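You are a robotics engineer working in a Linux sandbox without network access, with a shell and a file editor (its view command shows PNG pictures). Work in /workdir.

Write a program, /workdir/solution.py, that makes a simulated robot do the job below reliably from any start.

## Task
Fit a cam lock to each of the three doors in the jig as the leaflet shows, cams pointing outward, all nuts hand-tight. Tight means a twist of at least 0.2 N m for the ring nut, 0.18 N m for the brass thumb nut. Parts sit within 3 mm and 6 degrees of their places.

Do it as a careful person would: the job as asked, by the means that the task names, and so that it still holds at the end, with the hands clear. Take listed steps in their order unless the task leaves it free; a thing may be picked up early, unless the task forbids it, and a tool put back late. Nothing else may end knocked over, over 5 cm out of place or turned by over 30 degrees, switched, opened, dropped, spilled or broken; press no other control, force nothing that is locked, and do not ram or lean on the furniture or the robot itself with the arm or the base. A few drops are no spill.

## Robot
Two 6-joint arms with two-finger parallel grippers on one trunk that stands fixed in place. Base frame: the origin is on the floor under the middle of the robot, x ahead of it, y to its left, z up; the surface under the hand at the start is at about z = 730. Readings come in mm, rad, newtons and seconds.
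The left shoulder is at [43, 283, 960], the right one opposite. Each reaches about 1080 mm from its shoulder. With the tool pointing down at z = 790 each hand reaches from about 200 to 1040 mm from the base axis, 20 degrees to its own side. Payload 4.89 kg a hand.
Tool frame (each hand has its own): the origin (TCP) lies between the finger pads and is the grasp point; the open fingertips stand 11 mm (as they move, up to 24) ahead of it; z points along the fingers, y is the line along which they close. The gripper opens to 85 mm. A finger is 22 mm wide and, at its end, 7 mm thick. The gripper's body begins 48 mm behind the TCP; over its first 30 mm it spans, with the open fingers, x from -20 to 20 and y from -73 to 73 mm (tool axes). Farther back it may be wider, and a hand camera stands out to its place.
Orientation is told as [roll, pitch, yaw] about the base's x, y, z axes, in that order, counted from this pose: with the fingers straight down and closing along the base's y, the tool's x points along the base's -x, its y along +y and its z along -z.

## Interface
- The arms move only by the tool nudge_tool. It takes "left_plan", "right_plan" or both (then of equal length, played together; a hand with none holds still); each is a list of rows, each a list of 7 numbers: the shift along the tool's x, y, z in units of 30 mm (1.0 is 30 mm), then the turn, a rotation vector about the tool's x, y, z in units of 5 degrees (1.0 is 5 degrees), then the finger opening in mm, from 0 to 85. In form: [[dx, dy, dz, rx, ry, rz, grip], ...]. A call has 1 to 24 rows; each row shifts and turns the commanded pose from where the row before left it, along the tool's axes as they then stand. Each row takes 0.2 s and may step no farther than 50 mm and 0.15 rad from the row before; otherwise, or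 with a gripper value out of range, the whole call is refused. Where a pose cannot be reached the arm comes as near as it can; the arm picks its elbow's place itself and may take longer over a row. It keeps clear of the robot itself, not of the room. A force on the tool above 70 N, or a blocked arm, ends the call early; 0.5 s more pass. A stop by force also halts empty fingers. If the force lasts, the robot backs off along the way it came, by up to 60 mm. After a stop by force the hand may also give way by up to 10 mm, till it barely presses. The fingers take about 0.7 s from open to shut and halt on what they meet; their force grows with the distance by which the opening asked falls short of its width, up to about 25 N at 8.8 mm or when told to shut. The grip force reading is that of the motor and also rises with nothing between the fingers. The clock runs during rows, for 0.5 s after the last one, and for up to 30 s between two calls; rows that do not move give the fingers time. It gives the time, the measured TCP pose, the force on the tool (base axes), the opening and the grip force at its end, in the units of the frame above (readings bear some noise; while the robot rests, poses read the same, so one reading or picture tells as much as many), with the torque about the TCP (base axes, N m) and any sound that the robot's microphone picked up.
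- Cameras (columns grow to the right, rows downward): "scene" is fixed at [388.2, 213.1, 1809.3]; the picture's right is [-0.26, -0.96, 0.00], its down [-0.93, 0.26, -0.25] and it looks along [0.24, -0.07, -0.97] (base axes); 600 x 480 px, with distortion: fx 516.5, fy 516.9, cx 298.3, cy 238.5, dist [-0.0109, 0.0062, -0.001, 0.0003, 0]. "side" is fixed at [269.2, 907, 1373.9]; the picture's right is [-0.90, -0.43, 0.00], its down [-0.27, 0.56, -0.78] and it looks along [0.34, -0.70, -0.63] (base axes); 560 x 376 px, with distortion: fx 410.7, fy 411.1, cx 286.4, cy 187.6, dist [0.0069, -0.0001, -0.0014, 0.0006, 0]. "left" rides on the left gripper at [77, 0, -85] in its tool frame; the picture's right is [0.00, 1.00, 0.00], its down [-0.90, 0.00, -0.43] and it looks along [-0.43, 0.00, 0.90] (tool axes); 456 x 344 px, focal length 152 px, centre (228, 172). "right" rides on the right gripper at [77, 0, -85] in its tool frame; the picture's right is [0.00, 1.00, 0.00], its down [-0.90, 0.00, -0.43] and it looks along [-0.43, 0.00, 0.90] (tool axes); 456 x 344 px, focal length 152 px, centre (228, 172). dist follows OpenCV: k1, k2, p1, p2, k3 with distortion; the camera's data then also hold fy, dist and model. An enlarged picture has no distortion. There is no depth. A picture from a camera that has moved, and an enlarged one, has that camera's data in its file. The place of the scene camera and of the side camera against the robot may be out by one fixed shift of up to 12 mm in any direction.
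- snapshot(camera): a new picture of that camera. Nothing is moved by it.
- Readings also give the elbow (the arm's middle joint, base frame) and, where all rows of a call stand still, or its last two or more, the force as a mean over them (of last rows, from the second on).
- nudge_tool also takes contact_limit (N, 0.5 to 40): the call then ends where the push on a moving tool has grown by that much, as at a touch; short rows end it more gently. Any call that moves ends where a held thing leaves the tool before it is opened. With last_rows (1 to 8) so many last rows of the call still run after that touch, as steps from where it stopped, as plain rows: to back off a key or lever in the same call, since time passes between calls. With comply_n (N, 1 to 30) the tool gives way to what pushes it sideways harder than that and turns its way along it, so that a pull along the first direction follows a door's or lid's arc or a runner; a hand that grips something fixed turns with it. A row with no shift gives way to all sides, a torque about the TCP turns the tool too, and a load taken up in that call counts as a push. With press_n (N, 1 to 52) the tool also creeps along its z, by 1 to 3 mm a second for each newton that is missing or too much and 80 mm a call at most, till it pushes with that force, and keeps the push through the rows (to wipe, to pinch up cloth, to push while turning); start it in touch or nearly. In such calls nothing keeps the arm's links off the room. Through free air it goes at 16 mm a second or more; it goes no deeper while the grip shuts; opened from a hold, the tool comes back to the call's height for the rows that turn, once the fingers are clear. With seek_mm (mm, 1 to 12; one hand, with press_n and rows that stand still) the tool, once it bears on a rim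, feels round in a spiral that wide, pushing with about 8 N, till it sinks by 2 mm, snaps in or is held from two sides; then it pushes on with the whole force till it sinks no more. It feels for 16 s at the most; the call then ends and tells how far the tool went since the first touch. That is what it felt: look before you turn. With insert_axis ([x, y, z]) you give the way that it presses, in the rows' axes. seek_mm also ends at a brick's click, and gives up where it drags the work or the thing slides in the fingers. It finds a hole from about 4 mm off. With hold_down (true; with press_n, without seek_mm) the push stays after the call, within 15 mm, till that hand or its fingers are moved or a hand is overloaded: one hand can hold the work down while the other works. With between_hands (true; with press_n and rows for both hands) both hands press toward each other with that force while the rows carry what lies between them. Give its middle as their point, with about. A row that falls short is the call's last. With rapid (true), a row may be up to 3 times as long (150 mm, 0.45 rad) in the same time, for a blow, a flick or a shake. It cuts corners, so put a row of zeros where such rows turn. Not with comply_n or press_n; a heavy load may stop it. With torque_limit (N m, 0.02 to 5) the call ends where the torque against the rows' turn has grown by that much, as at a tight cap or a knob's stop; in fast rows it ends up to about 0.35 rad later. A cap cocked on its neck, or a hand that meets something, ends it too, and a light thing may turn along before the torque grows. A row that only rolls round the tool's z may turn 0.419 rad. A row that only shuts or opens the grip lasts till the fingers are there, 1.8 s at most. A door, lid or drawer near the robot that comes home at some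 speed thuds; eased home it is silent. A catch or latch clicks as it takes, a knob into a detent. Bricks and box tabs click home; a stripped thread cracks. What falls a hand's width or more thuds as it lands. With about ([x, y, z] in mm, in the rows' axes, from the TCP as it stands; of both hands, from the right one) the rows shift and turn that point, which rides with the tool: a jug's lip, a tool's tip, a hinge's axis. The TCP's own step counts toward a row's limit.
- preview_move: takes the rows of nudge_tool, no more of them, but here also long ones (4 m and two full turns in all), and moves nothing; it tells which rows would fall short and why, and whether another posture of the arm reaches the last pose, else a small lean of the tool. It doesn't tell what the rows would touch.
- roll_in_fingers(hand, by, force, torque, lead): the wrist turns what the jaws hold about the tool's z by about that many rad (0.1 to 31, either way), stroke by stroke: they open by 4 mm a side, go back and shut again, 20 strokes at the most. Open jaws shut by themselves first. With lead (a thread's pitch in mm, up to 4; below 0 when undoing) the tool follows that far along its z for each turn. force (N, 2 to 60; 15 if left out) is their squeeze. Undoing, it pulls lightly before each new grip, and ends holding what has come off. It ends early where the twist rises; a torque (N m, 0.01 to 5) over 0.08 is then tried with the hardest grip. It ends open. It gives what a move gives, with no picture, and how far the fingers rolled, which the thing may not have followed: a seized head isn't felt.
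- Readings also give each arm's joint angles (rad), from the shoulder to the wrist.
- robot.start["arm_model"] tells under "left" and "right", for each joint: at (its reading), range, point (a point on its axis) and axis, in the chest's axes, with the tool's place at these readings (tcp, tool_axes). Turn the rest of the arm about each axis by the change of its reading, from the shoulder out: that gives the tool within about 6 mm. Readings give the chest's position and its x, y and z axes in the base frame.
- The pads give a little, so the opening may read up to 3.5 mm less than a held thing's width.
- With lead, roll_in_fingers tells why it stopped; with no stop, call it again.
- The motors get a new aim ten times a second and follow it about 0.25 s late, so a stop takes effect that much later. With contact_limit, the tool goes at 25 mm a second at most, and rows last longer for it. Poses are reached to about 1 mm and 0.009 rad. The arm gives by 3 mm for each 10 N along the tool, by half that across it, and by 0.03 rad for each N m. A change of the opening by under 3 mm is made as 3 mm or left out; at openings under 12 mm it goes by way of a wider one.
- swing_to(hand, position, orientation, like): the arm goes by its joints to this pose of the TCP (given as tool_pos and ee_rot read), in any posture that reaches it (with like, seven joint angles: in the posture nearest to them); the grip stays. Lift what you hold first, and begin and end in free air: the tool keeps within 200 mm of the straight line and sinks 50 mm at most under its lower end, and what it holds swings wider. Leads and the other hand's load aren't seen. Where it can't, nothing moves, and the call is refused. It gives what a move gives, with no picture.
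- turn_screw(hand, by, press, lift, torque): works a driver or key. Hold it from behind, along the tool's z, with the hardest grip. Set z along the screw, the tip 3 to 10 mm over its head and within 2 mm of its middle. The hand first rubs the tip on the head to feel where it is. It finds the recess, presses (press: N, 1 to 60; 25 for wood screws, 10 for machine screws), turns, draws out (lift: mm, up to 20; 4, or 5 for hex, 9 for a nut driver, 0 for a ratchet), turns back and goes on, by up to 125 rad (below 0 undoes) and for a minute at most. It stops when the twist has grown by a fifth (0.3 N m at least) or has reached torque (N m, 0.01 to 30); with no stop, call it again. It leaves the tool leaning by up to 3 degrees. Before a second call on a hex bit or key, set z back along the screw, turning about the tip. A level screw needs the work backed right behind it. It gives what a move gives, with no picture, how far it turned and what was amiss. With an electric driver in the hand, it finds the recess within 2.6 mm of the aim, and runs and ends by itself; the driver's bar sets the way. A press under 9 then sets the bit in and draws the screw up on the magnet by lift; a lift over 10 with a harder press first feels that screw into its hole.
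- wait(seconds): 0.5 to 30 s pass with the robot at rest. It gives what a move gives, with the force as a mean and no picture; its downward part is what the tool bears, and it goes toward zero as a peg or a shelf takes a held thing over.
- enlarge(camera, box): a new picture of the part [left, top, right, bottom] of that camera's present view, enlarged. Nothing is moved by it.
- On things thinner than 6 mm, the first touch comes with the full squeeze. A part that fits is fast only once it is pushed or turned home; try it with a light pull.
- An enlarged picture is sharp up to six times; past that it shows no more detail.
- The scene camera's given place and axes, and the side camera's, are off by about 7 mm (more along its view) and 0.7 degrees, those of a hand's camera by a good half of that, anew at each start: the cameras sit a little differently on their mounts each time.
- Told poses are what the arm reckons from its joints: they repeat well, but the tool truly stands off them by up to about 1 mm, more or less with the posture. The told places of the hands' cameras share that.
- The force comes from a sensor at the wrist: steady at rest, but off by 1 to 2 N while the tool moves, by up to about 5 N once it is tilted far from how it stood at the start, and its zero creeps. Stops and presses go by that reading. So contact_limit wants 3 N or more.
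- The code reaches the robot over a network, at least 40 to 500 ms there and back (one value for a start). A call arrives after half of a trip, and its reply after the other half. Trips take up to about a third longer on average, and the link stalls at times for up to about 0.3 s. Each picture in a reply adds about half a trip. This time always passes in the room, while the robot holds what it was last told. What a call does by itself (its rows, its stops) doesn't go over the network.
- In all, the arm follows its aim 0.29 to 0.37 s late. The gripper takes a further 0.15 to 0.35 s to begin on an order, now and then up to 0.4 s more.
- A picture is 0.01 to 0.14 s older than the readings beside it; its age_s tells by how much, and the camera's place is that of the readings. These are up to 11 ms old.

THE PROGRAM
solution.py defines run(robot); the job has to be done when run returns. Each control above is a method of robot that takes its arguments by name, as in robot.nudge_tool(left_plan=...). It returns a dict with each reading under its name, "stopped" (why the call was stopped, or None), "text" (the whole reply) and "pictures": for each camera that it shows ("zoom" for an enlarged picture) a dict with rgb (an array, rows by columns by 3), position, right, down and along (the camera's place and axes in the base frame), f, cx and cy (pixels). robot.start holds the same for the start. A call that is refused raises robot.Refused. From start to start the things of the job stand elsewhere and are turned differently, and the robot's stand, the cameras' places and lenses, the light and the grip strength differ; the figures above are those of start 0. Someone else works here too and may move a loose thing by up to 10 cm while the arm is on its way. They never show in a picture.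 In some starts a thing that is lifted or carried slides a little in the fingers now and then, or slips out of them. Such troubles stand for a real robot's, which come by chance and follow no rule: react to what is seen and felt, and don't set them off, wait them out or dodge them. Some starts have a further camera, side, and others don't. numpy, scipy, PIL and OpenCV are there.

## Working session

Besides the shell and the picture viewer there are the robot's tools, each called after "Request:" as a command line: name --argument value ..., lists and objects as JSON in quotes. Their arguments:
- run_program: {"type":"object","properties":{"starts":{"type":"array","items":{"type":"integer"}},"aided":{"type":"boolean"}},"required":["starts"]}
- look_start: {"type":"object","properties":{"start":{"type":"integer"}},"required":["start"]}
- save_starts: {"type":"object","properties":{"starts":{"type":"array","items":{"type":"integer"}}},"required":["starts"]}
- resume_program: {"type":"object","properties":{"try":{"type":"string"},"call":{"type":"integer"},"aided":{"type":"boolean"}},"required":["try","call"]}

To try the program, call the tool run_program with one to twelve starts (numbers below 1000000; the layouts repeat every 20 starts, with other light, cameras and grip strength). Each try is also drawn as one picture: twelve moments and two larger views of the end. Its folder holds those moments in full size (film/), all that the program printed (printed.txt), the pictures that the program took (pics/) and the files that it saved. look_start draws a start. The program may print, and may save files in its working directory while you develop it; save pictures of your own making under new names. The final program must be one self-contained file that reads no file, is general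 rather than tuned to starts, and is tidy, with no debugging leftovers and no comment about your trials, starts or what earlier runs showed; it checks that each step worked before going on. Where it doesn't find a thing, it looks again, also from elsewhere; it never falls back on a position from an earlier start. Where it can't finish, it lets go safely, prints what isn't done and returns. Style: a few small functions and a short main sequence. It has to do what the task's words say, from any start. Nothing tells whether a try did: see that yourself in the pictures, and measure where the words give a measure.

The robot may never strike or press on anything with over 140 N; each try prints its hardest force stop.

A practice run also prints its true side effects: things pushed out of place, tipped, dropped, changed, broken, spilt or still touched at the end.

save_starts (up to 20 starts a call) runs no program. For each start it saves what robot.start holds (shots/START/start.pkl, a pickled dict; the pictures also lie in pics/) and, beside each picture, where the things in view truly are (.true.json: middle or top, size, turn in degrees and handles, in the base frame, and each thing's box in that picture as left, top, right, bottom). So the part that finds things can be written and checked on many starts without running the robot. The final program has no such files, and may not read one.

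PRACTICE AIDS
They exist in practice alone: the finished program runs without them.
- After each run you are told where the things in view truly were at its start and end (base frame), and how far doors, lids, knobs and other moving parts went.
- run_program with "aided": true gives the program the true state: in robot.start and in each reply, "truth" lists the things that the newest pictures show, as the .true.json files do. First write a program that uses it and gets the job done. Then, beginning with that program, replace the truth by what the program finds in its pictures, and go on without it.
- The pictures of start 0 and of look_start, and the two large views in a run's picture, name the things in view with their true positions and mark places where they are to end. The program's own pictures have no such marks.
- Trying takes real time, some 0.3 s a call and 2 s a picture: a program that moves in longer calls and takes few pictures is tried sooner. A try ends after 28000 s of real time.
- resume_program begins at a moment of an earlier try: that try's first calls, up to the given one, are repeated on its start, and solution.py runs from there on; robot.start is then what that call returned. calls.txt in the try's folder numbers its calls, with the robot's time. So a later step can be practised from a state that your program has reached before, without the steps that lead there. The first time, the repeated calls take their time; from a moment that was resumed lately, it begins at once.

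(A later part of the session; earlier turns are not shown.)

```bash
cd /workdir && ls && cat build.sh && cat src/a_head.py src/b_cam.py src/c_vision.py
```

```text
__pycache__
build.sh
dev.py
dev_collect.py
ds.py
listt.py
meas.py
mont.py
old
pics
reach.py
runs
shots
solution.py
src
start0
t1.py
t2.py
t2s.py
t3.py
t4.py
t5.py
t6.py
t7.py
t8.py
tmp
vt.py
x1.py
#!/bin/bash
# build.sh [dev files...]: concatenate the sources (and dev add-ons) into solution.py
cd /workdir; cat src/*.py "$@" > solution.py; python3 -m py_compile solution.py && wc -l solution.py
"""Fit a cam lock to each of the three doors in the jig, in the order of the leaflet.

Lengths are in mm and poses are 4 x 4 matrices in the base frame.
"""
import copy
import functools
import itertools
from dataclasses import dataclass

import cv2
import numpy as np
from scipy import ndimage
from scipy.spatial import ConvexHull
from scipy.spatial.transform import Rotation

DEG = np.pi / 180
UP = np.array([0., 0., 1.])


class Failed(Exception):
    """A step did not work."""


# ---------------------------------------------------------------- geometry

def shift(x=0., y=0., z=0.):
    pose = np.eye(4)
    pose[:3, 3] = x, y, z
    return pose


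def turn(x=0., y=0., z=0.):
    pose = np.eye(4)
    pose[:3, :3] = Rotation.from_rotvec([x, y, z]).as_matrix()
    return pose


def frame(origin, z, x):
    """The pose at origin with this z axis and its x axis as near to x as it can be."""
    z = unit(z)
    y = unit(np.cross(z, x))
    pose = np.eye(4)
    pose[:3] = np.c_[np.cross(y, z), y, z, origin]
    return pose


def mean_pose(poses):
    mean = np.mean(poses, 0)
    return frame(mean[:3, 3], mean[:3, 2], mean[:3, 0])


def unit(v):
    return v / np.maximum(np.linalg.norm(v, axis=-1, keepdims=True), 1e-9)


def apply(pose, points):
    return np.asarray(points, float) @ pose[:3, :3].T + pose[:3, 3]


def inverse(pose):
    return np.linalg.inv(pose)


def rotation_vector(pose):
    return Rotation.from_matrix(pose[:3, :3]).as_rotvec()


def tilt(pose):
    return np.arccos(np.clip(pose[2, 2], -1, 1))


def yaw(pose):
    return np.arctan2(pose[1, 0], pose[0, 0])


def wrap(angle, period=2 * np.pi):
    return (angle + period / 2) % period - period / 2


def heading(angle):
    return np.array([np.cos(angle), np.sin(angle), 0.])


def distance(a, b):
    return np.linalg.norm(np.subtract(a, b), axis=-1)


# ---------------------------------------------------------------- cameras

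def blur(image, sigma):
    return cv2.GaussianBlur(image.astype(np.float32), (0, 0), sigma)


def picture_pose(picture):
    return frame(picture['position'], np.array(picture['along']), np.array(picture['right']))


class Camera:
    """A fixed camera, or the one on an arm's hand. fix corrects its told pose."""

    def __init__(self, robot, name, arm=None):
        self.robot, self.name, self.arm, self.fix = robot, name, arm, np.eye(4)
        picture = robot.start['pictures'][name]
        self.f, self.centre = picture['f'], np.array([picture['cx'], picture['cy']])
        self.size = np.array(picture['rgb'].shape[1::-1])
        self.mounts = []
        self.told(picture)

    @property
    def carrier(self):
        return self.arm.tool if self.arm else np.eye(4)

    def told(self, picture):
        """The told pose of a picture, steadied by the arm's own reading."""
        self.mounts.append(inverse(self.carrier) @ picture_pose(picture))
        return self.carrier @ mean_pose([self.mounts[-1], mean_pose(self.mounts)])

    def look(self, point, radius):
        """An enlarged view of what lies within radius of the point."""
        seen = apply(inverse(self.carrier @ mean_pose(self.mounts) @ self.fix), point)
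        half = self.size / self.size[1] * np.clip(radius * self.f / seen[2], self.size[1] / 12, self.size[1] / 2 - 1)
        middle = np.clip(seen[:2] / seen[2] * self.f + self.centre, half, self.size - half)
        box = [int(round(x)) for x in (*(middle - half), *(middle + half))]
        return View(self.robot.enlarge(camera=self.name, box=box)['pictures']['zoom'], self)


class View:
    """A picture, its edges and the camera that took it."""

    OPPONENT = np.array([[.33, .34, .33], [1., -1., 0.], [-.5, -.5, 1.]], np.float32)

    def __init__(self, picture, camera):
        self.camera, self.told, self.rgb = camera, camera.told(picture), picture['rgb']
        self.f, self.centre = picture['f'], np.array([picture['cx'], picture['cy']]) - .5
        self.blinds = camera.arm.blinds() if camera.arm else []
        down, right = np.gradient(blur(self.rgb @ self.OPPONENT.T, 1.1), axis=(0, 1))
        self.edges = ((right + 1j * down) ** 2).sum(2).astype(np.complex64)     # edge directions, doubled
        self.floor = max(4 * np.median(np.sqrt(np.abs(self.edges))), 1.)

    @property
    def pose(self):
        return self.told @ self.camera.fix

    def pixels(self, seen):
        return seen[..., :2] / seen[..., 2:] * self.f + self.centre

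    def project(self, points):
        return self.pixels(apply(inverse(self.pose), points))

    def ray(self, pixels):
        flat = (np.asarray(pixels) - self.centre) / self.f
        return unit(np.concatenate([flat, np.ones_like(flat[..., :1])], -1) @ self.pose[:3, :3].T)

    def on_plane(self, pixels, z):
        eye, ray = self.pose[:3, 3], self.ray(pixels)
        return eye + ray * (z - eye[2]) / ray[..., 2:]

    def scale(self, point):
        """mm per pixel at the point."""
        return apply(inverse(self.pose), point)[2] / self.f

    def inside(self, pixels, margin=3):
        return ((pixels > margin) & (pixels < np.array(self.rgb.shape[1::-1]) - margin)).all(-1)

    def outline(self, shape, seen, shown):
        """Pixels and edge normals (complex) of the shown points of a shape at the pose seen by the camera."""
        points = apply(seen, shape.points[shown])
        pixels = self.pixels(points)
        along = (self.pixels(points + shape.tangents[shown] @ seen[:3, :3].T * .1) - pixels) @ [1, 1j]
        length = np.abs(along) + 1e-9
        return pixels, 1j * along / length, shape.lengths[shown] * length * points[:, 2] / self.f * 10

    def match(self, shape, seen, reach, others=()):
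        """For each visible point of the shape, the picture's edge that suits it best within reach."""
        pose = self.pose @ seen
        shown = np.flatnonzero(shape.visible(inverse(seen)[:3, 3]))
        for planes in (*self.blinds, *others):
            shown = shown[~hidden(apply(pose, shape.points[shown]), self.pose[:3, 3], planes)]
        pixels, normals, lengths = self.outline(shape, seen, shown)
        keep = self.inside(pixels)
        shown, pixels, normals, lengths = shown[keep], pixels[keep], normals[keep], lengths[keep]
        scale = apply(seen, shape.points[shown])[:, 2] / self.f
        reach = max(reach * self.f / apply(seen, shape.middle)[2], 1.5)
        offsets = np.linspace(-reach - 1, reach + 1, 2 * int(reach + 2) + 1)
        line = (pixels @ [1, 1j])[:, None] + normals[:, None] * offsets
        edges = ndimage.map_coordinates(self.edges, [line.imag, line.real], order=1, mode='nearest')
        agree = (edges * normals[:, None].conj() ** 2).real
        size = np.sqrt(np.maximum(agree, 0))
        before, at, after = size[:, :-2], size[:, 1:-1], size[:, 2:]
        merit = at / (at + self.floor) * (agree / (np.abs(edges) + 1e-6))[:, 1:-1] ** 4 * (at >= before) * (at >= after)
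        peak = offsets[1:-1] + np.diff(offsets)[0] * (after - before) / np.maximum(4 * at - 2 * before - 2 * after, 1e-6)
        near = np.exp(-(peak / reach) ** 2)
        best = np.arange(len(shown)), (merit * near * (at + 1e-6) ** .15).argmax(1)
        normals = np.c_[normals.real, normals.imag]
        return Match(shape.points[shown], pixels + normals * peak[best][:, None] * (merit[best] > 0)[:, None],
                     normals * scale[:, None], lengths, merit[best], (merit * near)[best])

    def sharp_edges(self, least=0.):
        size = np.sqrt(np.abs(self.edges))
        sharp = np.maximum(size - .7 * blur(size, 2.5) - least * self.floor, 0)
        return sharp / (sharp + self.floor / 2), np.angle(self.edges)

    def responses(self, scale, cell):
        """Maps of how well the picture shows a sharp edge in each of 12 directions, a cell to the pixel."""
        strength, angle = self.sharp_edges()
        maps = []
        for k in range(12):
            answer = blur(strength * np.exp(4 * (np.cos(angle - k * np.pi / 6) - 1)), .7 * cell / scale)
            answer = cv2.resize(answer, None, fx=scale / cell, fy=scale / cell, interpolation=cv2.INTER_AREA)
            maps.append(answer - .7 * blur(answer, 3))
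        return np.array(maps)

    def spots(self, point):
        """Places at the point's height where edges of many directions crowd together, as on a small part."""
        (strength, angle), scale = self.sharp_edges(.25), self.scale(point)
        every, *one_way = (blur(strength * share, 7 / scale) for share in (1, np.cos(angle), np.sin(angle)))
        crowd = (every - np.hypot(*one_way)) / scale
        peaks = np.argwhere((crowd == ndimage.maximum_filter(crowd, int(16 / scale))) & (crowd > .15))
        return self.on_plane(peaks[:, ::-1], point[2])

    def colours(self):
        """Hue in degrees and saturation of each pixel."""
        return cv2.split(cv2.cvtColor(blur(self.rgb, .7) / 255, cv2.COLOR_RGB2HSV))[:2]

    def colours_at(self, point, radius):
        rows, columns = np.indices(self.rgb.shape[:2])
        near = distance(np.dstack([columns, rows]), self.project(point)) < radius / self.scale(point)
        return [channel[near] for channel in self.colours()]

    def blobs(self, hue, within, saturation, z):
        """Area and middle of each patch of a colour, taken to lie at the height z."""
        hues, saturations = self.colours()
        mask = (np.abs(wrap(hues - hue, 360)) < within) & (saturations > saturation)
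        _, _, stats, middles = cv2.connectedComponentsWithStats(ndimage.binary_opening(mask).astype(np.uint8))
        return [(area * self.scale(point) ** 2, point) for area, point in zip(stats[1:, 4], self.on_plane(middles[1:], z))]


@dataclass
class Match:
    points: np.ndarray
    pixels: np.ndarray
    normals: np.ndarray
    lengths: np.ndarray
    merit: np.ndarray
    support: np.ndarray


# ---------------------------------------------------------------- shapes and their poses in pictures

def hidden(points, eye, planes):
    """Which points a convex solid, given by its planes, hides from the eye."""
    height = points @ planes[:, :3].T + planes[:, 3] + .05
    rate = (eye - points) @ planes[:, :3].T
    cross = -height / np.where(np.abs(rate) < 1e-9, 1e-9, rate)
    enter = np.where(rate < -1e-9, cross, 0).max(1, initial=0)
    return enter < np.where(rate >= -1e-9, cross, 1).min(1, initial=1)


def sphere(count):
    z = (2 * np.arange(count) + 1) / count - 1
    angle = np.arange(count) * np.pi * (3 - 5 ** .5)
    return np.c_[np.sqrt(1 - z * z) * np.cos(angle), np.sqrt(1 - z * z) * np.sin(angle), z]


def disc(radius, z, sides=32, flat=np.inf):
    angle = (np.arange(sides) + .5) * 2 * np.pi / sides
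    return np.c_[np.clip(radius * np.cos(angle), -flat, flat), radius * np.sin(angle), np.full(sides, z)]


def oblong(width, length, z, x=0., y=0.):
    return np.array([[x + a * width / 2, y + b * length / 2, z] for a, b in ((-1, -1), (1, -1), (1, 1), (-1, 1))])


def rounded(width, length, height, radius, y=0.):
    ball = np.vstack([disc(radius * np.cos(a) + .001, radius * np.sin(a), 12) for a in np.linspace(-90, 90, 7) * DEG])
    return [corner + ball for z in (radius, height - radius)
            for corner in oblong(width - 2 * radius, length - 2 * radius, z, y=y)]


class Shape:
    """Points on the edges of a thing made of convex solids, with closed lines on its top or bottom faces."""

    EYES = sphere(400)

    def __init__(self, solids, tops=(), bottoms=(), spacing=1.):
        edges, self.solids, self.corners, self.cache = [], [], [np.vstack(solid) for solid in solids], {}
        for corners in self.corners:
            hull = ConvexHull(corners)
            self.solids.append(np.unique(hull.equations.round(6), axis=0))
            for face, k in itertools.product(range(len(hull.simplices)), range(3)):
                normals = hull.equations[[face, hull.neighbors[face, k]], :3]
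                if face < hull.neighbors[face, k] and normals[0] @ normals[1] < .9999:
                    edges.append((*corners[np.delete(hull.simplices[face], k)], *normals, normals[0] @ normals[1] < .8))
        for lines, normal in ((tops, UP), (bottoms, -UP)):
            edges += [(a, b, normal, normal, True) for line in lines for a, b in zip(line, np.roll(line, 1, 0))]
        rows = []
        for a, b, left, right, crease in edges:
            count = int(np.ceil(distance(a, b) / spacing))
            rows += [(a + (b - a) * (k + .5) / count, unit(b - a), distance(a, b) / count, left, right, crease)
                     for k in range(count)]
        self.points, self.tangents, self.lengths, self.left, self.right, self.crease = map(np.array, zip(*rows))
        self.middle = (self.points.min(0) + self.points.max(0)) / 2
        self.radius = distance(self.points, self.middle).max()

    def visible(self, eye):
        left, right = (((eye - self.points) * normals).sum(1) > 0 for normals in (self.left, self.right))
        shown = np.where(self.crease, left | right, left ^ right)
        for planes in self.solids:
            shown[shown] = ~hidden(self.points[shown], eye, planes)
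        return shown

    def roughly_visible(self, eye):
        k = (self.EYES @ (eye - self.middle)).argmax()
        if k not in self.cache:
            self.cache[k] = np.flatnonzero(self.visible(self.middle + self.EYES[k] * 1000))
        return self.cache[k]

    def planes(self, pose):
        return [planes @ inverse(pose) for planes in self.solids]


def search(shape, views, turns, centre, extent, cell=1., count=6):
    """The best few poses of a shape among these turns, with its middle within extent of centre."""
    places = np.array(list(itertools.product(*[np.arange(-e, e + .01, cell) for e in extent]))) + centre
    poses = [shift(*centre) @ rotation @ shift(*-shape.middle) for rotation in turns]
    total = np.zeros((len(turns), len(places)), np.float32)
    for view in views:
        scale = view.scale(centre)
        offsets = np.rint((view.project(places) - view.project(centre)) * scale / cell).astype(int)
        low, span = offsets.min(0), np.ptp(offsets, axis=0) + 1
        pad = int(np.abs(offsets).max()) + 2
        maps = np.pad(view.responses(scale, cell), ((0, 0), (pad, pad), (pad, pad)))
        windows = np.lib.stride_tricks.sliding_window_view(maps, span[::-1], axis=(1, 2))
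        camera = inverse(view.pose)
        for row, pose in zip(total, poses):
            seen = camera @ pose
            pixels, normals, lengths = view.outline(shape, seen, shape.roughly_visible(-seen[:3, 3] @ seen[:3, :3]))
            keep = view.inside(pixels)
            x, y = (np.rint((pixels[keep] + .5) * scale / cell - .5).astype(int) + pad + low).T
            direction = np.rint(np.angle(normals[keep]) * 12 / np.pi).astype(int) % 12
            answer = np.tensordot(lengths[keep].astype(np.float32), windows[direction, y, x], 1)
            row += answer[offsets[:, 1] - low[1], offsets[:, 0] - low[0]] / np.sqrt(lengths.sum())
    found = []
    for k in np.argsort(-total.max(1)):
        pose = shift(*places[total[k].argmax()] - centre) @ poses[k]
        if all(pose[:3, 2] @ other[:3, 2] < .97 or distance(pose[:3, 3], other[:3, 3]) > 3 * cell for other in found):
            found.append(pose)
        if len(found) == count:
            break
    return found


def align(shape, views, seen, spread, reaches, others=()):
    """The numbers x, expected within spread of zero, at which the poses seen(x) lay the shape on the views' edges."""
    x, spread = np.zeros(len(spread)), np.array(spread, float)
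    for reach in reaches:
        matches = [view.match(shape, pose, reach, others) for view, pose in zip(views, seen(x))]
        weight = np.concatenate([match.lengths * match.merit for match in matches]) / .6 ** 2

        def misfit(x):
            return np.concatenate([((view.pixels(apply(pose, match.points)) - match.pixels) * match.normals).sum(1)
                                   for view, pose, match in zip(views, seen(x), matches)])
        errors = misfit(x)
        slopes = np.array([(misfit(x + step) - errors) / 1e-4 for step in np.eye(len(x)) * 1e-4]).T
        change = np.zeros(len(x))
        for _ in range(4):
            trust = weight / (1 + ((errors + slopes @ change) / (reach / 3)) ** 2)
            change = -np.linalg.solve(slopes.T * trust @ slopes + np.diag(spread ** -2),
                                      slopes.T * trust @ errors + x / spread ** 2)
        x += change
    return x


def refine(shape, views, pose, spread=(4, 4, 4, .2, .2, .3), reaches=(2, 1.5, 1, .7, .5, .4), others=(), axes=None):
    """The pose near this one that suits the views best. spread: likely shifts and turns, in axes or else its own."""
    axes = pose if axes is None else axes
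    pivot = frame(apply(pose, shape.middle), axes[:3, 2], axes[:3, 0])
    cameras, rest = [inverse(view.pose) for view in views], inverse(pivot) @ pose

    def moved(x):
        return pivot @ shift(*x[:3]) @ turn(*x[3:]) @ rest
    return moved(align(shape, views, lambda x: cameras @ moved(x), spread, reaches, others))


def support(shape, views, pose, others=(), reach=.4):
    """The share of the shape's visible edges that the views bear out."""
    matches = [view.match(shape, inverse(view.pose) @ pose, reach, others) for view in views]
    return sum(match.lengths @ match.support for match in matches) / (sum(match.lengths.sum() for match in matches) + 5)
```

```bash
cd /workdir && cat src/d_arm.py src/e_parts.py
```

```text
# ---------------------------------------------------------------- arms

def fingertip(opening):
    """How far the fingertips stand ahead of the TCP."""
    return np.sqrt(57.5 ** 2 - (opening / 2 - 5.5) ** 2) - 33


def block(low, high, spacing):
    """Points all over the faces of a box."""
    axes = [np.linspace(a, b, int(np.ceil((b - a) / spacing)) + 1) for a, b in zip(low, high)]
    points = np.stack(np.meshgrid(*axes), -1).reshape(-1, 3)
    return points[((points == low) | (points == high)).any(1)]


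PALM = np.vstack([block((-22, -66, -95), (22, 66, -46), 7), block((-44, -44, -300), (44, 44, -78), 11),
                  block((44, -28, -125), (105, 28, -62), 7)])


@functools.lru_cache(None)
def hand_points(opening, width):
    """Points on the hand, in the tool frame, with the room that its fingers sweep in closing on this width."""
    tip = fingertip(width)
    finger = np.vstack([block((-11, width / 2 + 2, tip - 24), (11, opening / 2 + 7, tip), 2.5),
                        block((-20, width / 2, -48), (20, opening / 2 + 30, tip - 24), 6)])
    return np.vstack([finger, finger * [1, -1, 1], PALM])


class Arm:
    """One arm with its gripper and hand camera. Moves are reckoned from the measured pose."""

    def __init__(self, robot, side):
        self.robot, self.side, self.reply, self.grip = robot, side, robot.start, 85.
        self.sign = 1 if side == 'left' else -1
        self.shoulder = robot.start['arm_model'][side]['point'][0] + np.array(robot.start['chest position'])
        self.camera = Camera(robot, side, self)
        self.parking = self.hand([330, 460 * self.sign, 1000])
        self.part, self.held = None, None       # the part in its fingers, and its pose in the tool frame

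    def read(self, name):
        return np.array(self.reply[f'{self.side}_{name}'])

    @property
    def tool(self):
        pose = shift(*self.read('tool_pos'))
        pose[:3, :3] = Rotation.from_euler('xyz', self.read('ee_rot')).as_matrix() @ np.diag([-1., 1., -1.])
        return pose

    @property
    def width(self):
        return float(self.read('gripper_width'))

    def blinds(self):
        """The planes of the finger pads, which hide things from the camera."""
        half, tip = self.width / 2, fingertip(min(self.width, 85))
        pads = [block((-11, half + .3, tip - 38), (11, half + 7.5, tip), 99) * [1, side, 1] for side in (1, -1)]
        return [ConvexHull(apply(self.tool, pad)).equations for pad in pads]

    def body(self, pose, opening, width):
        """Points on the hand and the wrist with the tool at pose."""
        inner = self.wrist(pose[:3, 3], pose[:3, 2])[1]
        return np.vstack([apply(pose, hand_points(opening, width)), inner + 80 * sphere(60)])

    def wrist(self, point, z):
        """The middles of the two wrist joints, and the axis of the shoulder, elbow and inner wrist joint."""
        outer = point - 242 * z
        out = (outer - self.shoulder)[:2]
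        bearing = np.arctan2(out[1], out[0]) + self.sign * np.arcsin(133.3 / max(np.linalg.norm(out), 140))
        across = heading(bearing + np.pi / 2)
        return outer, outer - 100 * unit(np.cross(z, across)), across

    def hand(self, point, z=-UP, roll=0.):
        """The tool pose at point with the fingers along z and the last joint at roll."""
        outer, inner, _ = self.wrist(np.array(point, float), unit(z))
        return frame(point, z, inner - outer) @ turn(z=roll)

    def over(self, point, offset, z=-UP, roll=0.):
        """The tool pose from which the point lies at offset."""
        pose = self.hand(point, z, roll)
        for _ in range(3):
            pose = self.hand(point - pose[:3, :3] @ offset, z, roll)
        return pose

    def roll(self, pose):
        return yaw(inverse(self.hand(pose[:3, 3], pose[:3, 2])) @ pose)

    def stretch(self, pose):
        _, inner, across = self.wrist(pose[:3, 3], pose[:3, 2])
        return np.linalg.norm(np.cross(inner - self.shoulder, across))

    def reaches(self, pose):
        across = self.wrist(pose[:3, 3], pose[:3, 2])[2]
        return (250 < self.stretch(pose) < 800 and abs(self.roll(pose)) < 168 * DEG
                and abs(across @ pose[:3, 2]) < np.sin(72 * DEG))

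    def path(self, start, goal, step=45.):
        """Poses along a straight line, with the last joint kept within its range."""
        rolls = self.roll(start), self.roll(goal)
        swing = np.hypot(np.arccos(np.clip(start[:3, 2] @ goal[:3, 2], -1, 1)), rolls[1] - rolls[0])
        count = int(max(distance(start[:3, 3], goal[:3, 3]) / step, swing / .14)) + 1
        while True:
            poses = [self.hand(start[:3, 3] * (1 - t) + goal[:3, 3] * t, start[:3, 2] * (1 - t) + goal[:3, 2] * t,
                               rolls[0] * (1 - t) + rolls[1] * t) for t in np.linspace(0, 1, count + 1)]
            if all(np.linalg.norm(rotation_vector(inverse(a) @ b)) < .148 for a, b in zip(poses, poses[1:])):
                return poses[1:]
            count += 1

    def play(self, poses, rest=0, **how):
        """Go through the poses. Gives the reason for an early stop, or None."""
        steps = [inverse(a) @ b for a, b in zip([self.tool] + poses, poses)] + [np.eye(4)] * rest
        rows = [np.r_[step[:3, 3] / 30, rotation_vector(step) / (5 * DEG), self.grip].tolist() for step in steps]
        for first in range(0, len(rows), 24):
            self.reply = self.robot.nudge_tool(**{f'{self.side}_plan': rows[first:first + 24]}, **how)
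            if self.reply['stopped']:
                break
        return self.reply['stopped']

    def move(self, *goals, step=45., rest=2, **how):
        poses = [pose for start, goal in zip((self.tool,) + goals, goals) for pose in self.path(start, goal, step)]
        return self.play(poses, rest, **how)

    def go(self, *goals, **how):
        """Move through free air."""
        stopped = self.move(*goals, **how)
        if stopped:
            raise Failed(f'the {self.side} arm was stopped: {stopped}')

    def settle(self, goal, within=.25):
        """Make up for the small error that a move leaves."""
        for _ in range(4):
            error = inverse(self.tool) @ goal
            if np.linalg.norm(error[:3, 3]) < within and np.linalg.norm(rotation_vector(error)) < .006:
                break
            self.go(goal)

        self.grip = float(np.clip(opening, 0, 85))
        self.play([], rest=3)


# ---------------------------------------------------------------- the things of the job

def turns(tilts, step, spins=(0,)):
    """Turns that tip the z axis by these angles to all sides, step apart, each with these spins (degrees)."""
    return [turn(*heading(side) * tip * DEG) @ turn(z=spin * DEG) for tip in tilts for spin in spins
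            for side in np.linspace(0, 2 * np.pi, int(360 * np.sin(tip * DEG) / step) + 1, endpoint=False)]


def level(spins):
    return turns([0], 1, spins)


@dataclass(eq=False)
class Kind:
    """A kind of part. Its frame lies in its foot, with z up and x across the faces by which it is gripped."""
    name: str
    shape: Shape
    turns: list         # the ways it may lie
    width: float        # between the gripped faces
    period: float       # degrees between equal grips about its axis
    tips: float         # height of the fingertips over its foot
    seat: tuple         # its place in the frame of a pocket
    near: float         # the least support in close views
    far: float          # the least support in a view from afar


BARREL = Kind('lock barrel', Shape([[disc(9, 0), disc(11.5, 2), disc(11.5, 4)],
                                    [disc(9, 4, flat=8), disc(9, 23.5, flat=8), disc(7.5, 25, flat=6.5)],
                                    [oblong(7.5, 7.5, 25), oblong(7.5, 7.5, 32)],
                                    [disc(2.9, 32, 16), disc(2.9, 42.5, 16), disc(2, 44, 16)]]),
              level(range(0, 180, 15)) + turns([18, 35, 52, 67, 83, 98], 9), 16, 180, 7, (0, 0, -4), .26, .26)
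DOOR = Kind('door', Shape([[oblong(58, 120, 0), oblong(58, 120, 10)]],
                          tops=[disc(9.35, 10, flat=8.35) - [0, 36, 0]], spacing=2.),
            level(range(0, 360, 4)), 58, 180, 2, (0, 36, 0), .35, .3)
RING = Kind('ring nut', Shape([[disc(15, 0, 6), disc(15, 9, 6)]], tops=[disc(9.45, 9)], bottoms=[disc(9.45, 0)]),
            turns([0, 15, 30, 45], 15, range(0, 60, 12)), 26, 60, 2, (0, 0, 10), .32, .43)
CAM = Kind('cam', Shape([rounded(20, 20, 8, 2.1), rounded(13.7, 30, 3, 1.4, y=-22.6)],
                        tops=[oblong(8.6, 8.6, 8), oblong(12.2, 27, 3.01, y=-23.6)], bottoms=[oblong(8.6, 8.6, 0)]),
           level(range(0, 360, 6)), 20, 180, .5, (0, 0, 21), .33, .46)
THUMB = Kind('thumb nut', Shape([[disc(12.2, 0), disc(13, 12)]], tops=[disc(3.3, 12, 16)], bottoms=[disc(3.3, 0, 16)]),
             turns([0, 15, 30, 45, 60, 75, 90], 15), 26, 30, 2.5, (0, 0, 29), .32, .3)

STATIONS = (-100., 0., 100.)
JIG = Shape([], tops=[line for x in STATIONS for line in (oblong(30, 30, .5, x, 22), oblong(50, 8, .5, x, -72),
                                                          disc(13.2, 0) + [x, -36, 0])], spacing=2.)
JIG_BLOCKS = ([oblong(310, 156, 0)] + [oblong(28, 7, 5, x, 64) for x in STATIONS]
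              + [oblong(6, 14, 5, x + a, b) for x in STATIONS for a in (-33, 33) for b in (-50, 50)])
MAT = Shape([], tops=[oblong(240, 200, 0)], spacing=4.)
LEAFLET = Shape([], tops=[oblong(420, 297, 0, y=148.5)], spacing=6.)


@dataclass(eq=False)
class Part:
    kind: Kind
    pose: np.ndarray
    hue: float = None       # of a door

    @property
    def middle(self):
        return apply(self.pose, self.kind.shape.middle)

    @property
    def points(self):
        return apply(self.pose, self.kind.shape.points)

    @property
    def planes(self):
        return self.kind.shape.planes(self.pose)


def best_fit(shape, views, guesses, others=(), reach=.4, **how):
    """The best of the refined guesses, and its support."""
    poses = [refine(shape, views, guess, others=others, **how) for guess in guesses]
    return max(((pose, support(shape, views, pose, others, reach)) for pose in poses), key=lambda fit: fit[1])


def locate(kind, views, centre, extent, others=()):
    """The part of this kind that close views show near centre, or None."""
    cell = 2. if kind is DOOR else 1.
    pose, backing = best_fit(kind.shape, views, search(kind.shape, views, kind.turns, centre, extent, cell), others,
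                             reaches=(2 * cell, 1.5 * cell, 1, .7, .5, .4))
    if kind is BARREL:
        pose, backing = best_fit(kind.shape, views, [pose @ spin for spin in level(range(0, 180, 30))], others,
                                 reaches=(1, .7, .5, .4))
    return Part(kind, pose) if backing > kind.near else None


def recognise(kind, view, spot):
    """The part of this kind that a view from afar shows at the spot, and its support."""
    hues, saturations = view.colours_at(spot, 10)
    brass, steel = np.mean((np.abs(hues - 45) < 15) & (saturations > .5)), np.mean(saturations < .3)
    if (brass if kind is THUMB else steel) < .3:
        return None, 0.
    extent = min(.8 * kind.shape.radius, 20)
    pose, backing = best_fit(kind.shape, [view], search(kind.shape, [view], kind.turns, spot, (extent, extent, 0), count=4),
                             reach=.6, spread=(3, 3, 3, .1, .1, .3), reaches=(2, 1.5, 1, .7))
    return Part(kind, pose), backing
```

```bash
cd /workdir && cat src/f_bench.py dev.py x1.py
```

```text
# ---------------------------------------------------------------- the bench

class Relief:
    """The height of what stands on the bench, on a grid of 1 mm."""

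    CORNER = np.array([100, -800])

    def __init__(self, table):
        self.heights = np.full((1200, 1800), table, np.float32)
        self.heights[950:] = self.heights[:, :290] = table + 500       # keep off the walls
        self.heights[:, 1490:] = table + 80                             # and off what else lies on the bench

    def add(self, points):
        cells = points[:, :2] - self.CORNER
        low = np.maximum(np.floor(cells.min(0)).astype(int), 0)
        patch = self.heights[low[0]:int(cells[:, 0].max()) + 2, low[1]:int(cells[:, 1].max()) + 2]
        mask = np.zeros(patch.shape, np.uint8)
        cv2.fillConvexPoly(mask, cv2.convexHull(np.rint((cells - low)[:, ::-1]).astype(np.int32)), 1)
        np.maximum(patch, mask * points[:, 2].max(), out=patch, casting='unsafe')

    def widened(self, margin):
        wider = copy.copy(self)
        wider.heights = cv2.dilate(self.heights, cv2.getStructuringElement(cv2.MORPH_ELLIPSE, (2 * margin + 1,) * 2))
        return wider

    def at(self, points):
        cells = np.clip(np.rint(points[..., :2] - self.CORNER).astype(int), 0, np.array(self.heights.shape) - 1)
        return self.heights[cells[..., 0], cells[..., 1]]

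    def clearance(self, points):
        return (points[:, 2] - self.at(points)).min()


class Bench:
    """The two arms, and what is known of the things on the bench."""

    def __init__(self, robot):
        self.robot, self.scene = robot, Camera(robot, 'scene')
        self.arms = [Arm(robot, 'right'), Arm(robot, 'left')]
        self.working = None
        self.table = 730.
        self.jig, self.hues, self.fixtures = None, None, []
        self.loose, self.fitted = [], [{} for _ in STATIONS]

    def seat(self, kind, station):
        return self.jig @ shift(STATIONS[station], -36, 0) @ shift(*kind.seat)

    def parts(self):
        return self.loose + [part for stack in self.fitted for part in stack.values()]

    def relief(self, margin=0, without=None):
        relief = Relief(self.table)
        blocks = [apply(self.jig, corners) for corners in JIG_BLOCKS] if self.jig is not None else []
        for points in self.fixtures + blocks + [apply(part.pose, corners) for part in self.parts() if part is not without
                                                for corners in part.kind.shape.corners]:
            relief.add(points)
        return relief.widened(margin)

    # -------- getting about

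    def spare_height(self, arm, poses, relief):
        """By how much the hand and its load clear the tallest parts and all else that is known, at these poses."""
        spare = np.inf
        for pose in poses:
            points = arm.body(pose, round(arm.width) + 4, round(arm.width))
            if arm.part:
                points = np.vstack([points, apply(pose @ arm.held, arm.part.kind.shape.points)])
            spare = min(spare, relief.clearance(points) - 7, points[:, 2].min() - self.table - 66)
        return spare

    def travel(self, arm, goal):
        """Rise as far as is needed, go across and come down on goal."""
        start, relief = arm.tool, self.relief(8)
        for height in min(start[2, 3], goal[2, 3]) + np.arange(0, 330, 8):
            tops = [shift(z=max(height - pose[2, 3], 0)) @ pose for pose in (start, goal)]
            if self.spare_height(arm, [tops[0]] + arm.path(*tops, 20), relief) >= 0:
                break
        else:
            raise Failed('no clear way')
        corners = [top for top, end in zip(tops, (start, goal)) if top[2, 3] > end[2, 3]]
        arm.go(*corners, goal)

    def use(self, arm):
        """Clear the bench for this arm, or for the scene camera if it is None."""
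        if self.working not in (arm, None):
            self.travel(self.working, self.working.parking)
        self.working = arm

    def close_views(self, arm, point, radius, roll=0., offsets=((45, 70), (-10, 0), (45, -70))):
        """Views of the point from several sides, with the last joint as near to roll as the room allows."""
        self.use(arm)
        relief, choices = self.relief(8), []
        for trial in [roll, *np.arange(-160, 161, 40) * DEG]:
            poses = [arm.over(point, (*offset, 45 + radius), roll=trial) for offset in offsets]
            lifts = [max(-self.spare_height(arm, [pose], relief), 0) for pose in poses]
            poses = [shift(z=lift + .1) @ pose for lift, pose in zip(lifts, poses)]
            choices.append((sum(not arm.reaches(pose) for pose in poses), max(lifts) / 30 + abs(trial - roll), poses))
        poses = [pose for pose in min(choices, key=lambda choice: choice[:2])[2] if arm.reaches(pose)]
        if len(poses) < 2:
            raise Failed('cannot get a look')
        if distance(poses[-1][:3, 3], arm.tool[:3, 3]) < distance(poses[0][:3, 3], arm.tool[:3, 3]):
            poses.reverse()
        views = []
        for pose in poses:
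            self.travel(arm, pose)
            views.append(arm.camera.look(point, radius))
        return views

    # -------- finding things

    def get_bearings(self):
        """Find the jig and what stands about, and make the three cameras agree."""
        for arm in self.arms:
            arm.go(shift(z=max(1000 - arm.tool[2, 3], 0)) @ arm.tool, arm.parking)
        overview = self.scene.look(np.array([650, 150, self.table]), 2000)
        close = self.find_jig(overview)
        self.find_leaflet(overview)
        seen = self.jig
        self.jig = mean_pose([self.calibrate(arm) for arm in self.arms])
        self.table = self.jig[2, 3] - 20
        start = shift(*(self.jig - seen)[:3, 3] @ close.told[:3, :3])
        x = align(JIG, [close], lambda x: [inverse(close.told @ start @ shift(*x[:3]) @ turn(*x[3:])) @ self.jig],
                  (9, 9, 9, .012, .012, .012), (5, 4, 3, 2, 1, .7))
        self.scene.fix = start @ shift(*x[:3]) @ turn(*x[3:])
        self.find_leaflet(overview)
        self.find_doors(overview)
        self.fixtures += [apply(door.pose, oblong(120, 170, 0)) for door in self.loose]      # their rack
        self.survey()
        self.find_mat(overview)

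    def find_jig(self, overview):
        woods = [blob for blob in overview.blobs(35, 14, .2, self.table + 20) if blob[0] > 9000 and 350 < blob[1][0] < 950]
        for _, middle in sorted(woods, key=lambda blob: abs(blob[0] - 48000)):
            view = self.scene.look(middle, 190)
            pose, backing = best_fit(JIG, [view], search(JIG, [view], level(range(0, 360, 2)), middle, (50, 50, 0), 2.),
                                     reach=1.5, spread=(5, 5, .01, .001, .001, .1), reaches=(5, 4, 3, 2, 1.5))
            if backing > .4:
                self.jig = pose
                self.hues = [np.median(wrap(view.colours_at(apply(pose, [x, 22, 0]), 10)[0] - 120, 360) + 120) for x in STATIONS]
                return view
        raise Failed('the jig was not found')

    def find_leaflet(self, overview):
        leaning = [turn(z=side * DEG) @ turn(x=58 * DEG) for side in range(-116, -63, 2)]
        centre = np.array([self.jig[0, 3] + 270, self.jig[1, 3], self.table + 126])
        pose, _ = best_fit(LEAFLET, [overview], search(LEAFLET, [overview], leaning, centre, (120, 120, 0), 5.), reach=4,
                           spread=(30, 30, 1, .01, .01, .1), reaches=(20, 15, 10, 8, 6, 4), axes=np.eye(4))
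        self.fixtures = [apply(pose, oblong(436, 10, 5, y=y)) for y in range(0, 305, 5)]

    def find_mat(self, overview):
        centre = np.r_[np.median([part.middle[:2] for part in self.loose if part.kind is not DOOR], 0), self.table + 8]
        pose, backing = best_fit(MAT, [overview], search(MAT, [overview], level(range(0, 180, 2)), centre, (90, 90, 0), 3.),
                                 reach=3, spread=(5, 5, .01, .001, .001, .05), reaches=(6, 5, 4, 3))
        if backing > .35:
            view = self.scene.look(pose[:3, 3], 170)
            pose = refine(MAT, [view], pose, (3, 3, .01, .001, .001, .02), (4, 3, 2, 1.5))
            self.fixtures.append(apply(pose, oblong(240, 200, 0)))

    def calibrate(self, arm):
        """Correct a hand camera's told pose by views of the jig's marks. Gives the jig's pose."""
        self.use(arm)
        near = min((apply(self.jig, [x, -20, 0]) for x in STATIONS), key=lambda point: distance(point, arm.shoulder))
        middle, across = (2 * near + self.jig[:3, 3]) / 3, arm.wrist(near, -UP)[2]
        self.travel(arm, arm.over(middle, (0, 0, 200)))
        views = [arm.camera.look(middle, 130)]
        guesses = search(JIG, views, [frame(0 * UP, UP, self.jig[:3, 0]) @ spin for spin in level(range(-3, 4))],
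                         apply(self.jig, JIG.middle), (44, 44, 0), 2.)
        rough, _ = best_fit(JIG, views, guesses, reach=1.5, spread=(9, 9, 9, .001, .001, .05), reaches=(5, 4, 3, 2))
        for lean, roll in ((0, 140), (.55, 70), (-.55, 30), (.55, -30), (-.55, -70), (0, -140)):
            pose = arm.over(near, (20, 0, 105), lean * across - UP, roll * DEG)
            if arm.reaches(pose):
                self.travel(arm, pose)
                views.append(arm.camera.look(near, 85))

        def poses(x):
            return shift(*x[:3]) @ turn(*x[3:6]), rough @ shift(*x[6:9]) @ turn(z=x[9])

        def seen(x):
            fix, jig = poses(x)
            return [inverse(view.told @ fix) @ jig for view in views]
        x = align(JIG, views, seen, (5, 5, 5, .01, .01, .01, 9, 9, 9, .03), (12, 10, 8, 7, 6, 5, 4, 3, 2, 1.5, 1, .7, .5, .4))
        arm.camera.fix, jig = poses(x)
        if support(JIG, views, jig) < .4:
            raise Failed(f'the {arm.side} camera does not agree with itself')
        return jig

    def find_doors(self, view):
        self.loose = [part for part in self.loose if part.kind is not DOOR]
        for hue, stack in zip(self.hues, self.fitted):
            blobs = [blob for blob in view.blobs(hue, 7, .4, self.table + 26) if 2500 < blob[0] < 11000]
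            if blobs and DOOR not in stack:
                middle = min(blobs, key=lambda blob: abs(blob[0] - 6500))[1]
                close = self.scene.look(middle, 110)
                guesses = search(DOOR.shape, [close], DOOR.turns, middle - 5 * UP, (36, 36, 0), 2.)
                pose, _ = best_fit(DOOR.shape, [close], guesses, reach=1, spread=(4, 4, .1, .01, .01, .1), reaches=(4, 3, 2, 1))
                self.loose.append(Part(DOOR, pose, hue))

    def missing(self):
        return [kind for kind in (THUMB, RING, CAM, BARREL) if sum(part.kind is kind for part in self.parts()) < 3]

    def survey(self):
        """Find the loose small parts with the scene camera, tile by tile."""
        self.use(None)
        self.loose = [part for part in self.loose if part.kind is DOOR]
        tiles = np.array(list(itertools.product(range(400, 1000, 150), range(-420, 700, 150), [self.table + 15])))
        relief, spots = self.relief(12), []
        for tile in sorted(tiles, key=lambda tile: distance(tile[:2], [650, self.jig[1, 3] - 270])):
            view = self.scene.look(tile, 130)
            spots = [spot for spot in view.spots(tile) if np.abs(spot - tile).max() < 78]
            for kind in self.missing():
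                found = []
                for spot in spots:
                    if relief.at(spot) < self.table + 21 and all(distance(spot, part.points).min() > 9 for part in self.parts()):
                        found.append(recognise(kind, view, spot))
                for part, backing in sorted(found, key=lambda fit: -fit[1]):
                    if backing > kind.far and all(distance(part.middle, other.middle) > 18 for other in self.parts()):
                        self.loose.append(part)
            if not self.missing():
                break

# ======== DEV ========
import pickle, time, traceback, os
np.set_printoptions(precision=2,suppress=True,linewidth=220)
OUT=open('out.txt','w'); CALLS=[0]; CLOCK=[0]; TRUTH={}
def log(*a):
    print('%d %.0f'%(CALLS[0],CLOCK[0]),*[round(float(x),2) if isinstance(x,(float,np.floating)) else x for x in a],file=OUT,flush=True)
def pp(T): return '%s t%.1f y%.1f'%(T[:3,3],tilt(T)/DEG,yaw(T)/DEG)
def extra(r): return [l for l in r['text'].split('\n') if l.strip() and not l.startswith(('left_','right_','chest','clock','left joints','right joints'))]
class Spy:
    def __init__(s,robot): s._r=robot; s.start=robot.start; s.Refused=robot.Refused
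    def __getattr__(s,name):
        f=getattr(s._r,name)
        def g(**kw):
            CALLS[0]+=1; r=f(**kw); CLOCK[0]=r.get('clock',CLOCK[0])
            if 'truth' in r: TRUTH['last']=r['truth']
            if name!='enlarge' and (r.get('stopped') or name!='nudge_tool' or len(extra(r))>VERB): log('  >',name,{k:v for k,v in kw.items() if 'plan' not in k},r.get('stopped'),extra(r))
            return r
        return g
VERB=0
def truth_near(name,P):
    T=[t for t in TRUTH.get('last',[]) if name in t['name'] and 'jig' not in t['name']]
    if not T: return None
    t=min(T,key=lambda t:distance(t['centre'],P)); return t['centre'],t['yaw'],t['tilt']
def state(arm): return '%s F%s T%s w%.1f/%.0f'%(arm.tool[:3,3],arm.read('wrist_force'),arm.read('ft_torque'),arm.width,arm.read('grasp_force'))
def save_state(bench,name):
    pickle.dump(dict(jig=bench.jig,hues=bench.hues,table=bench.table,fixtures=bench.fixtures,working=bench.working and bench.working.side,
        loose=[(p.kind.name,p.pose,p.hue) for p in bench.loose],fitted=[[(p.kind.name,p.pose,p.hue) for p in st.values()] for st in bench.fitted],
        cams=[(c.fix,c.mounts,c.f,c.centre,c.size) for c in [bench.scene]+[a.camera for a in bench.arms]]),open('state_%s_%d.pkl'%(name,CALLS[0]),'wb'))
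def run(robot):
    robot=Spy(robot); b=Bench(robot)
    t0=time.process_time()
    b.get_bearings(); log('cpu',time.process_time()-t0)
    log('jig',pp(b.jig),b.hues,len(b.fixtures))
    TRUTH['last']=robot.snapshot(camera='scene')['truth']
    for p in b.loose: log(p.kind.name,p.middle,tilt(p.pose)/DEG,truth_near(p.kind.name,p.middle))
    R,L=b.arms
    R.go(R.hand([500,-100,950],roll=0)); R.set_grip(30)
    from_=L.hand([500,180,960],np.array([0,-1,-.25]),0)
    for T in (L.hand([500,130,960],np.array([0,-1,-.6]),-90*DEG),):
        L.go(T)
        for roll,w in ((0,30),(90,30),(90,68),(180-15,30)):
            R.go(R.hand([500,-100,950],roll=roll*DEG)); R.set_grip(w); R.set_grip(w)
            v=L.camera.look(apply(R.tool,[0,0,-50]),110)
            pickle.dump(dict(rgb=v.rgb,pose=v.pose,f=v.f,c=v.centre,tool=R.tool,w=R.width),open('hand%d_%d.pkl'%(roll,w),'wb'))
```

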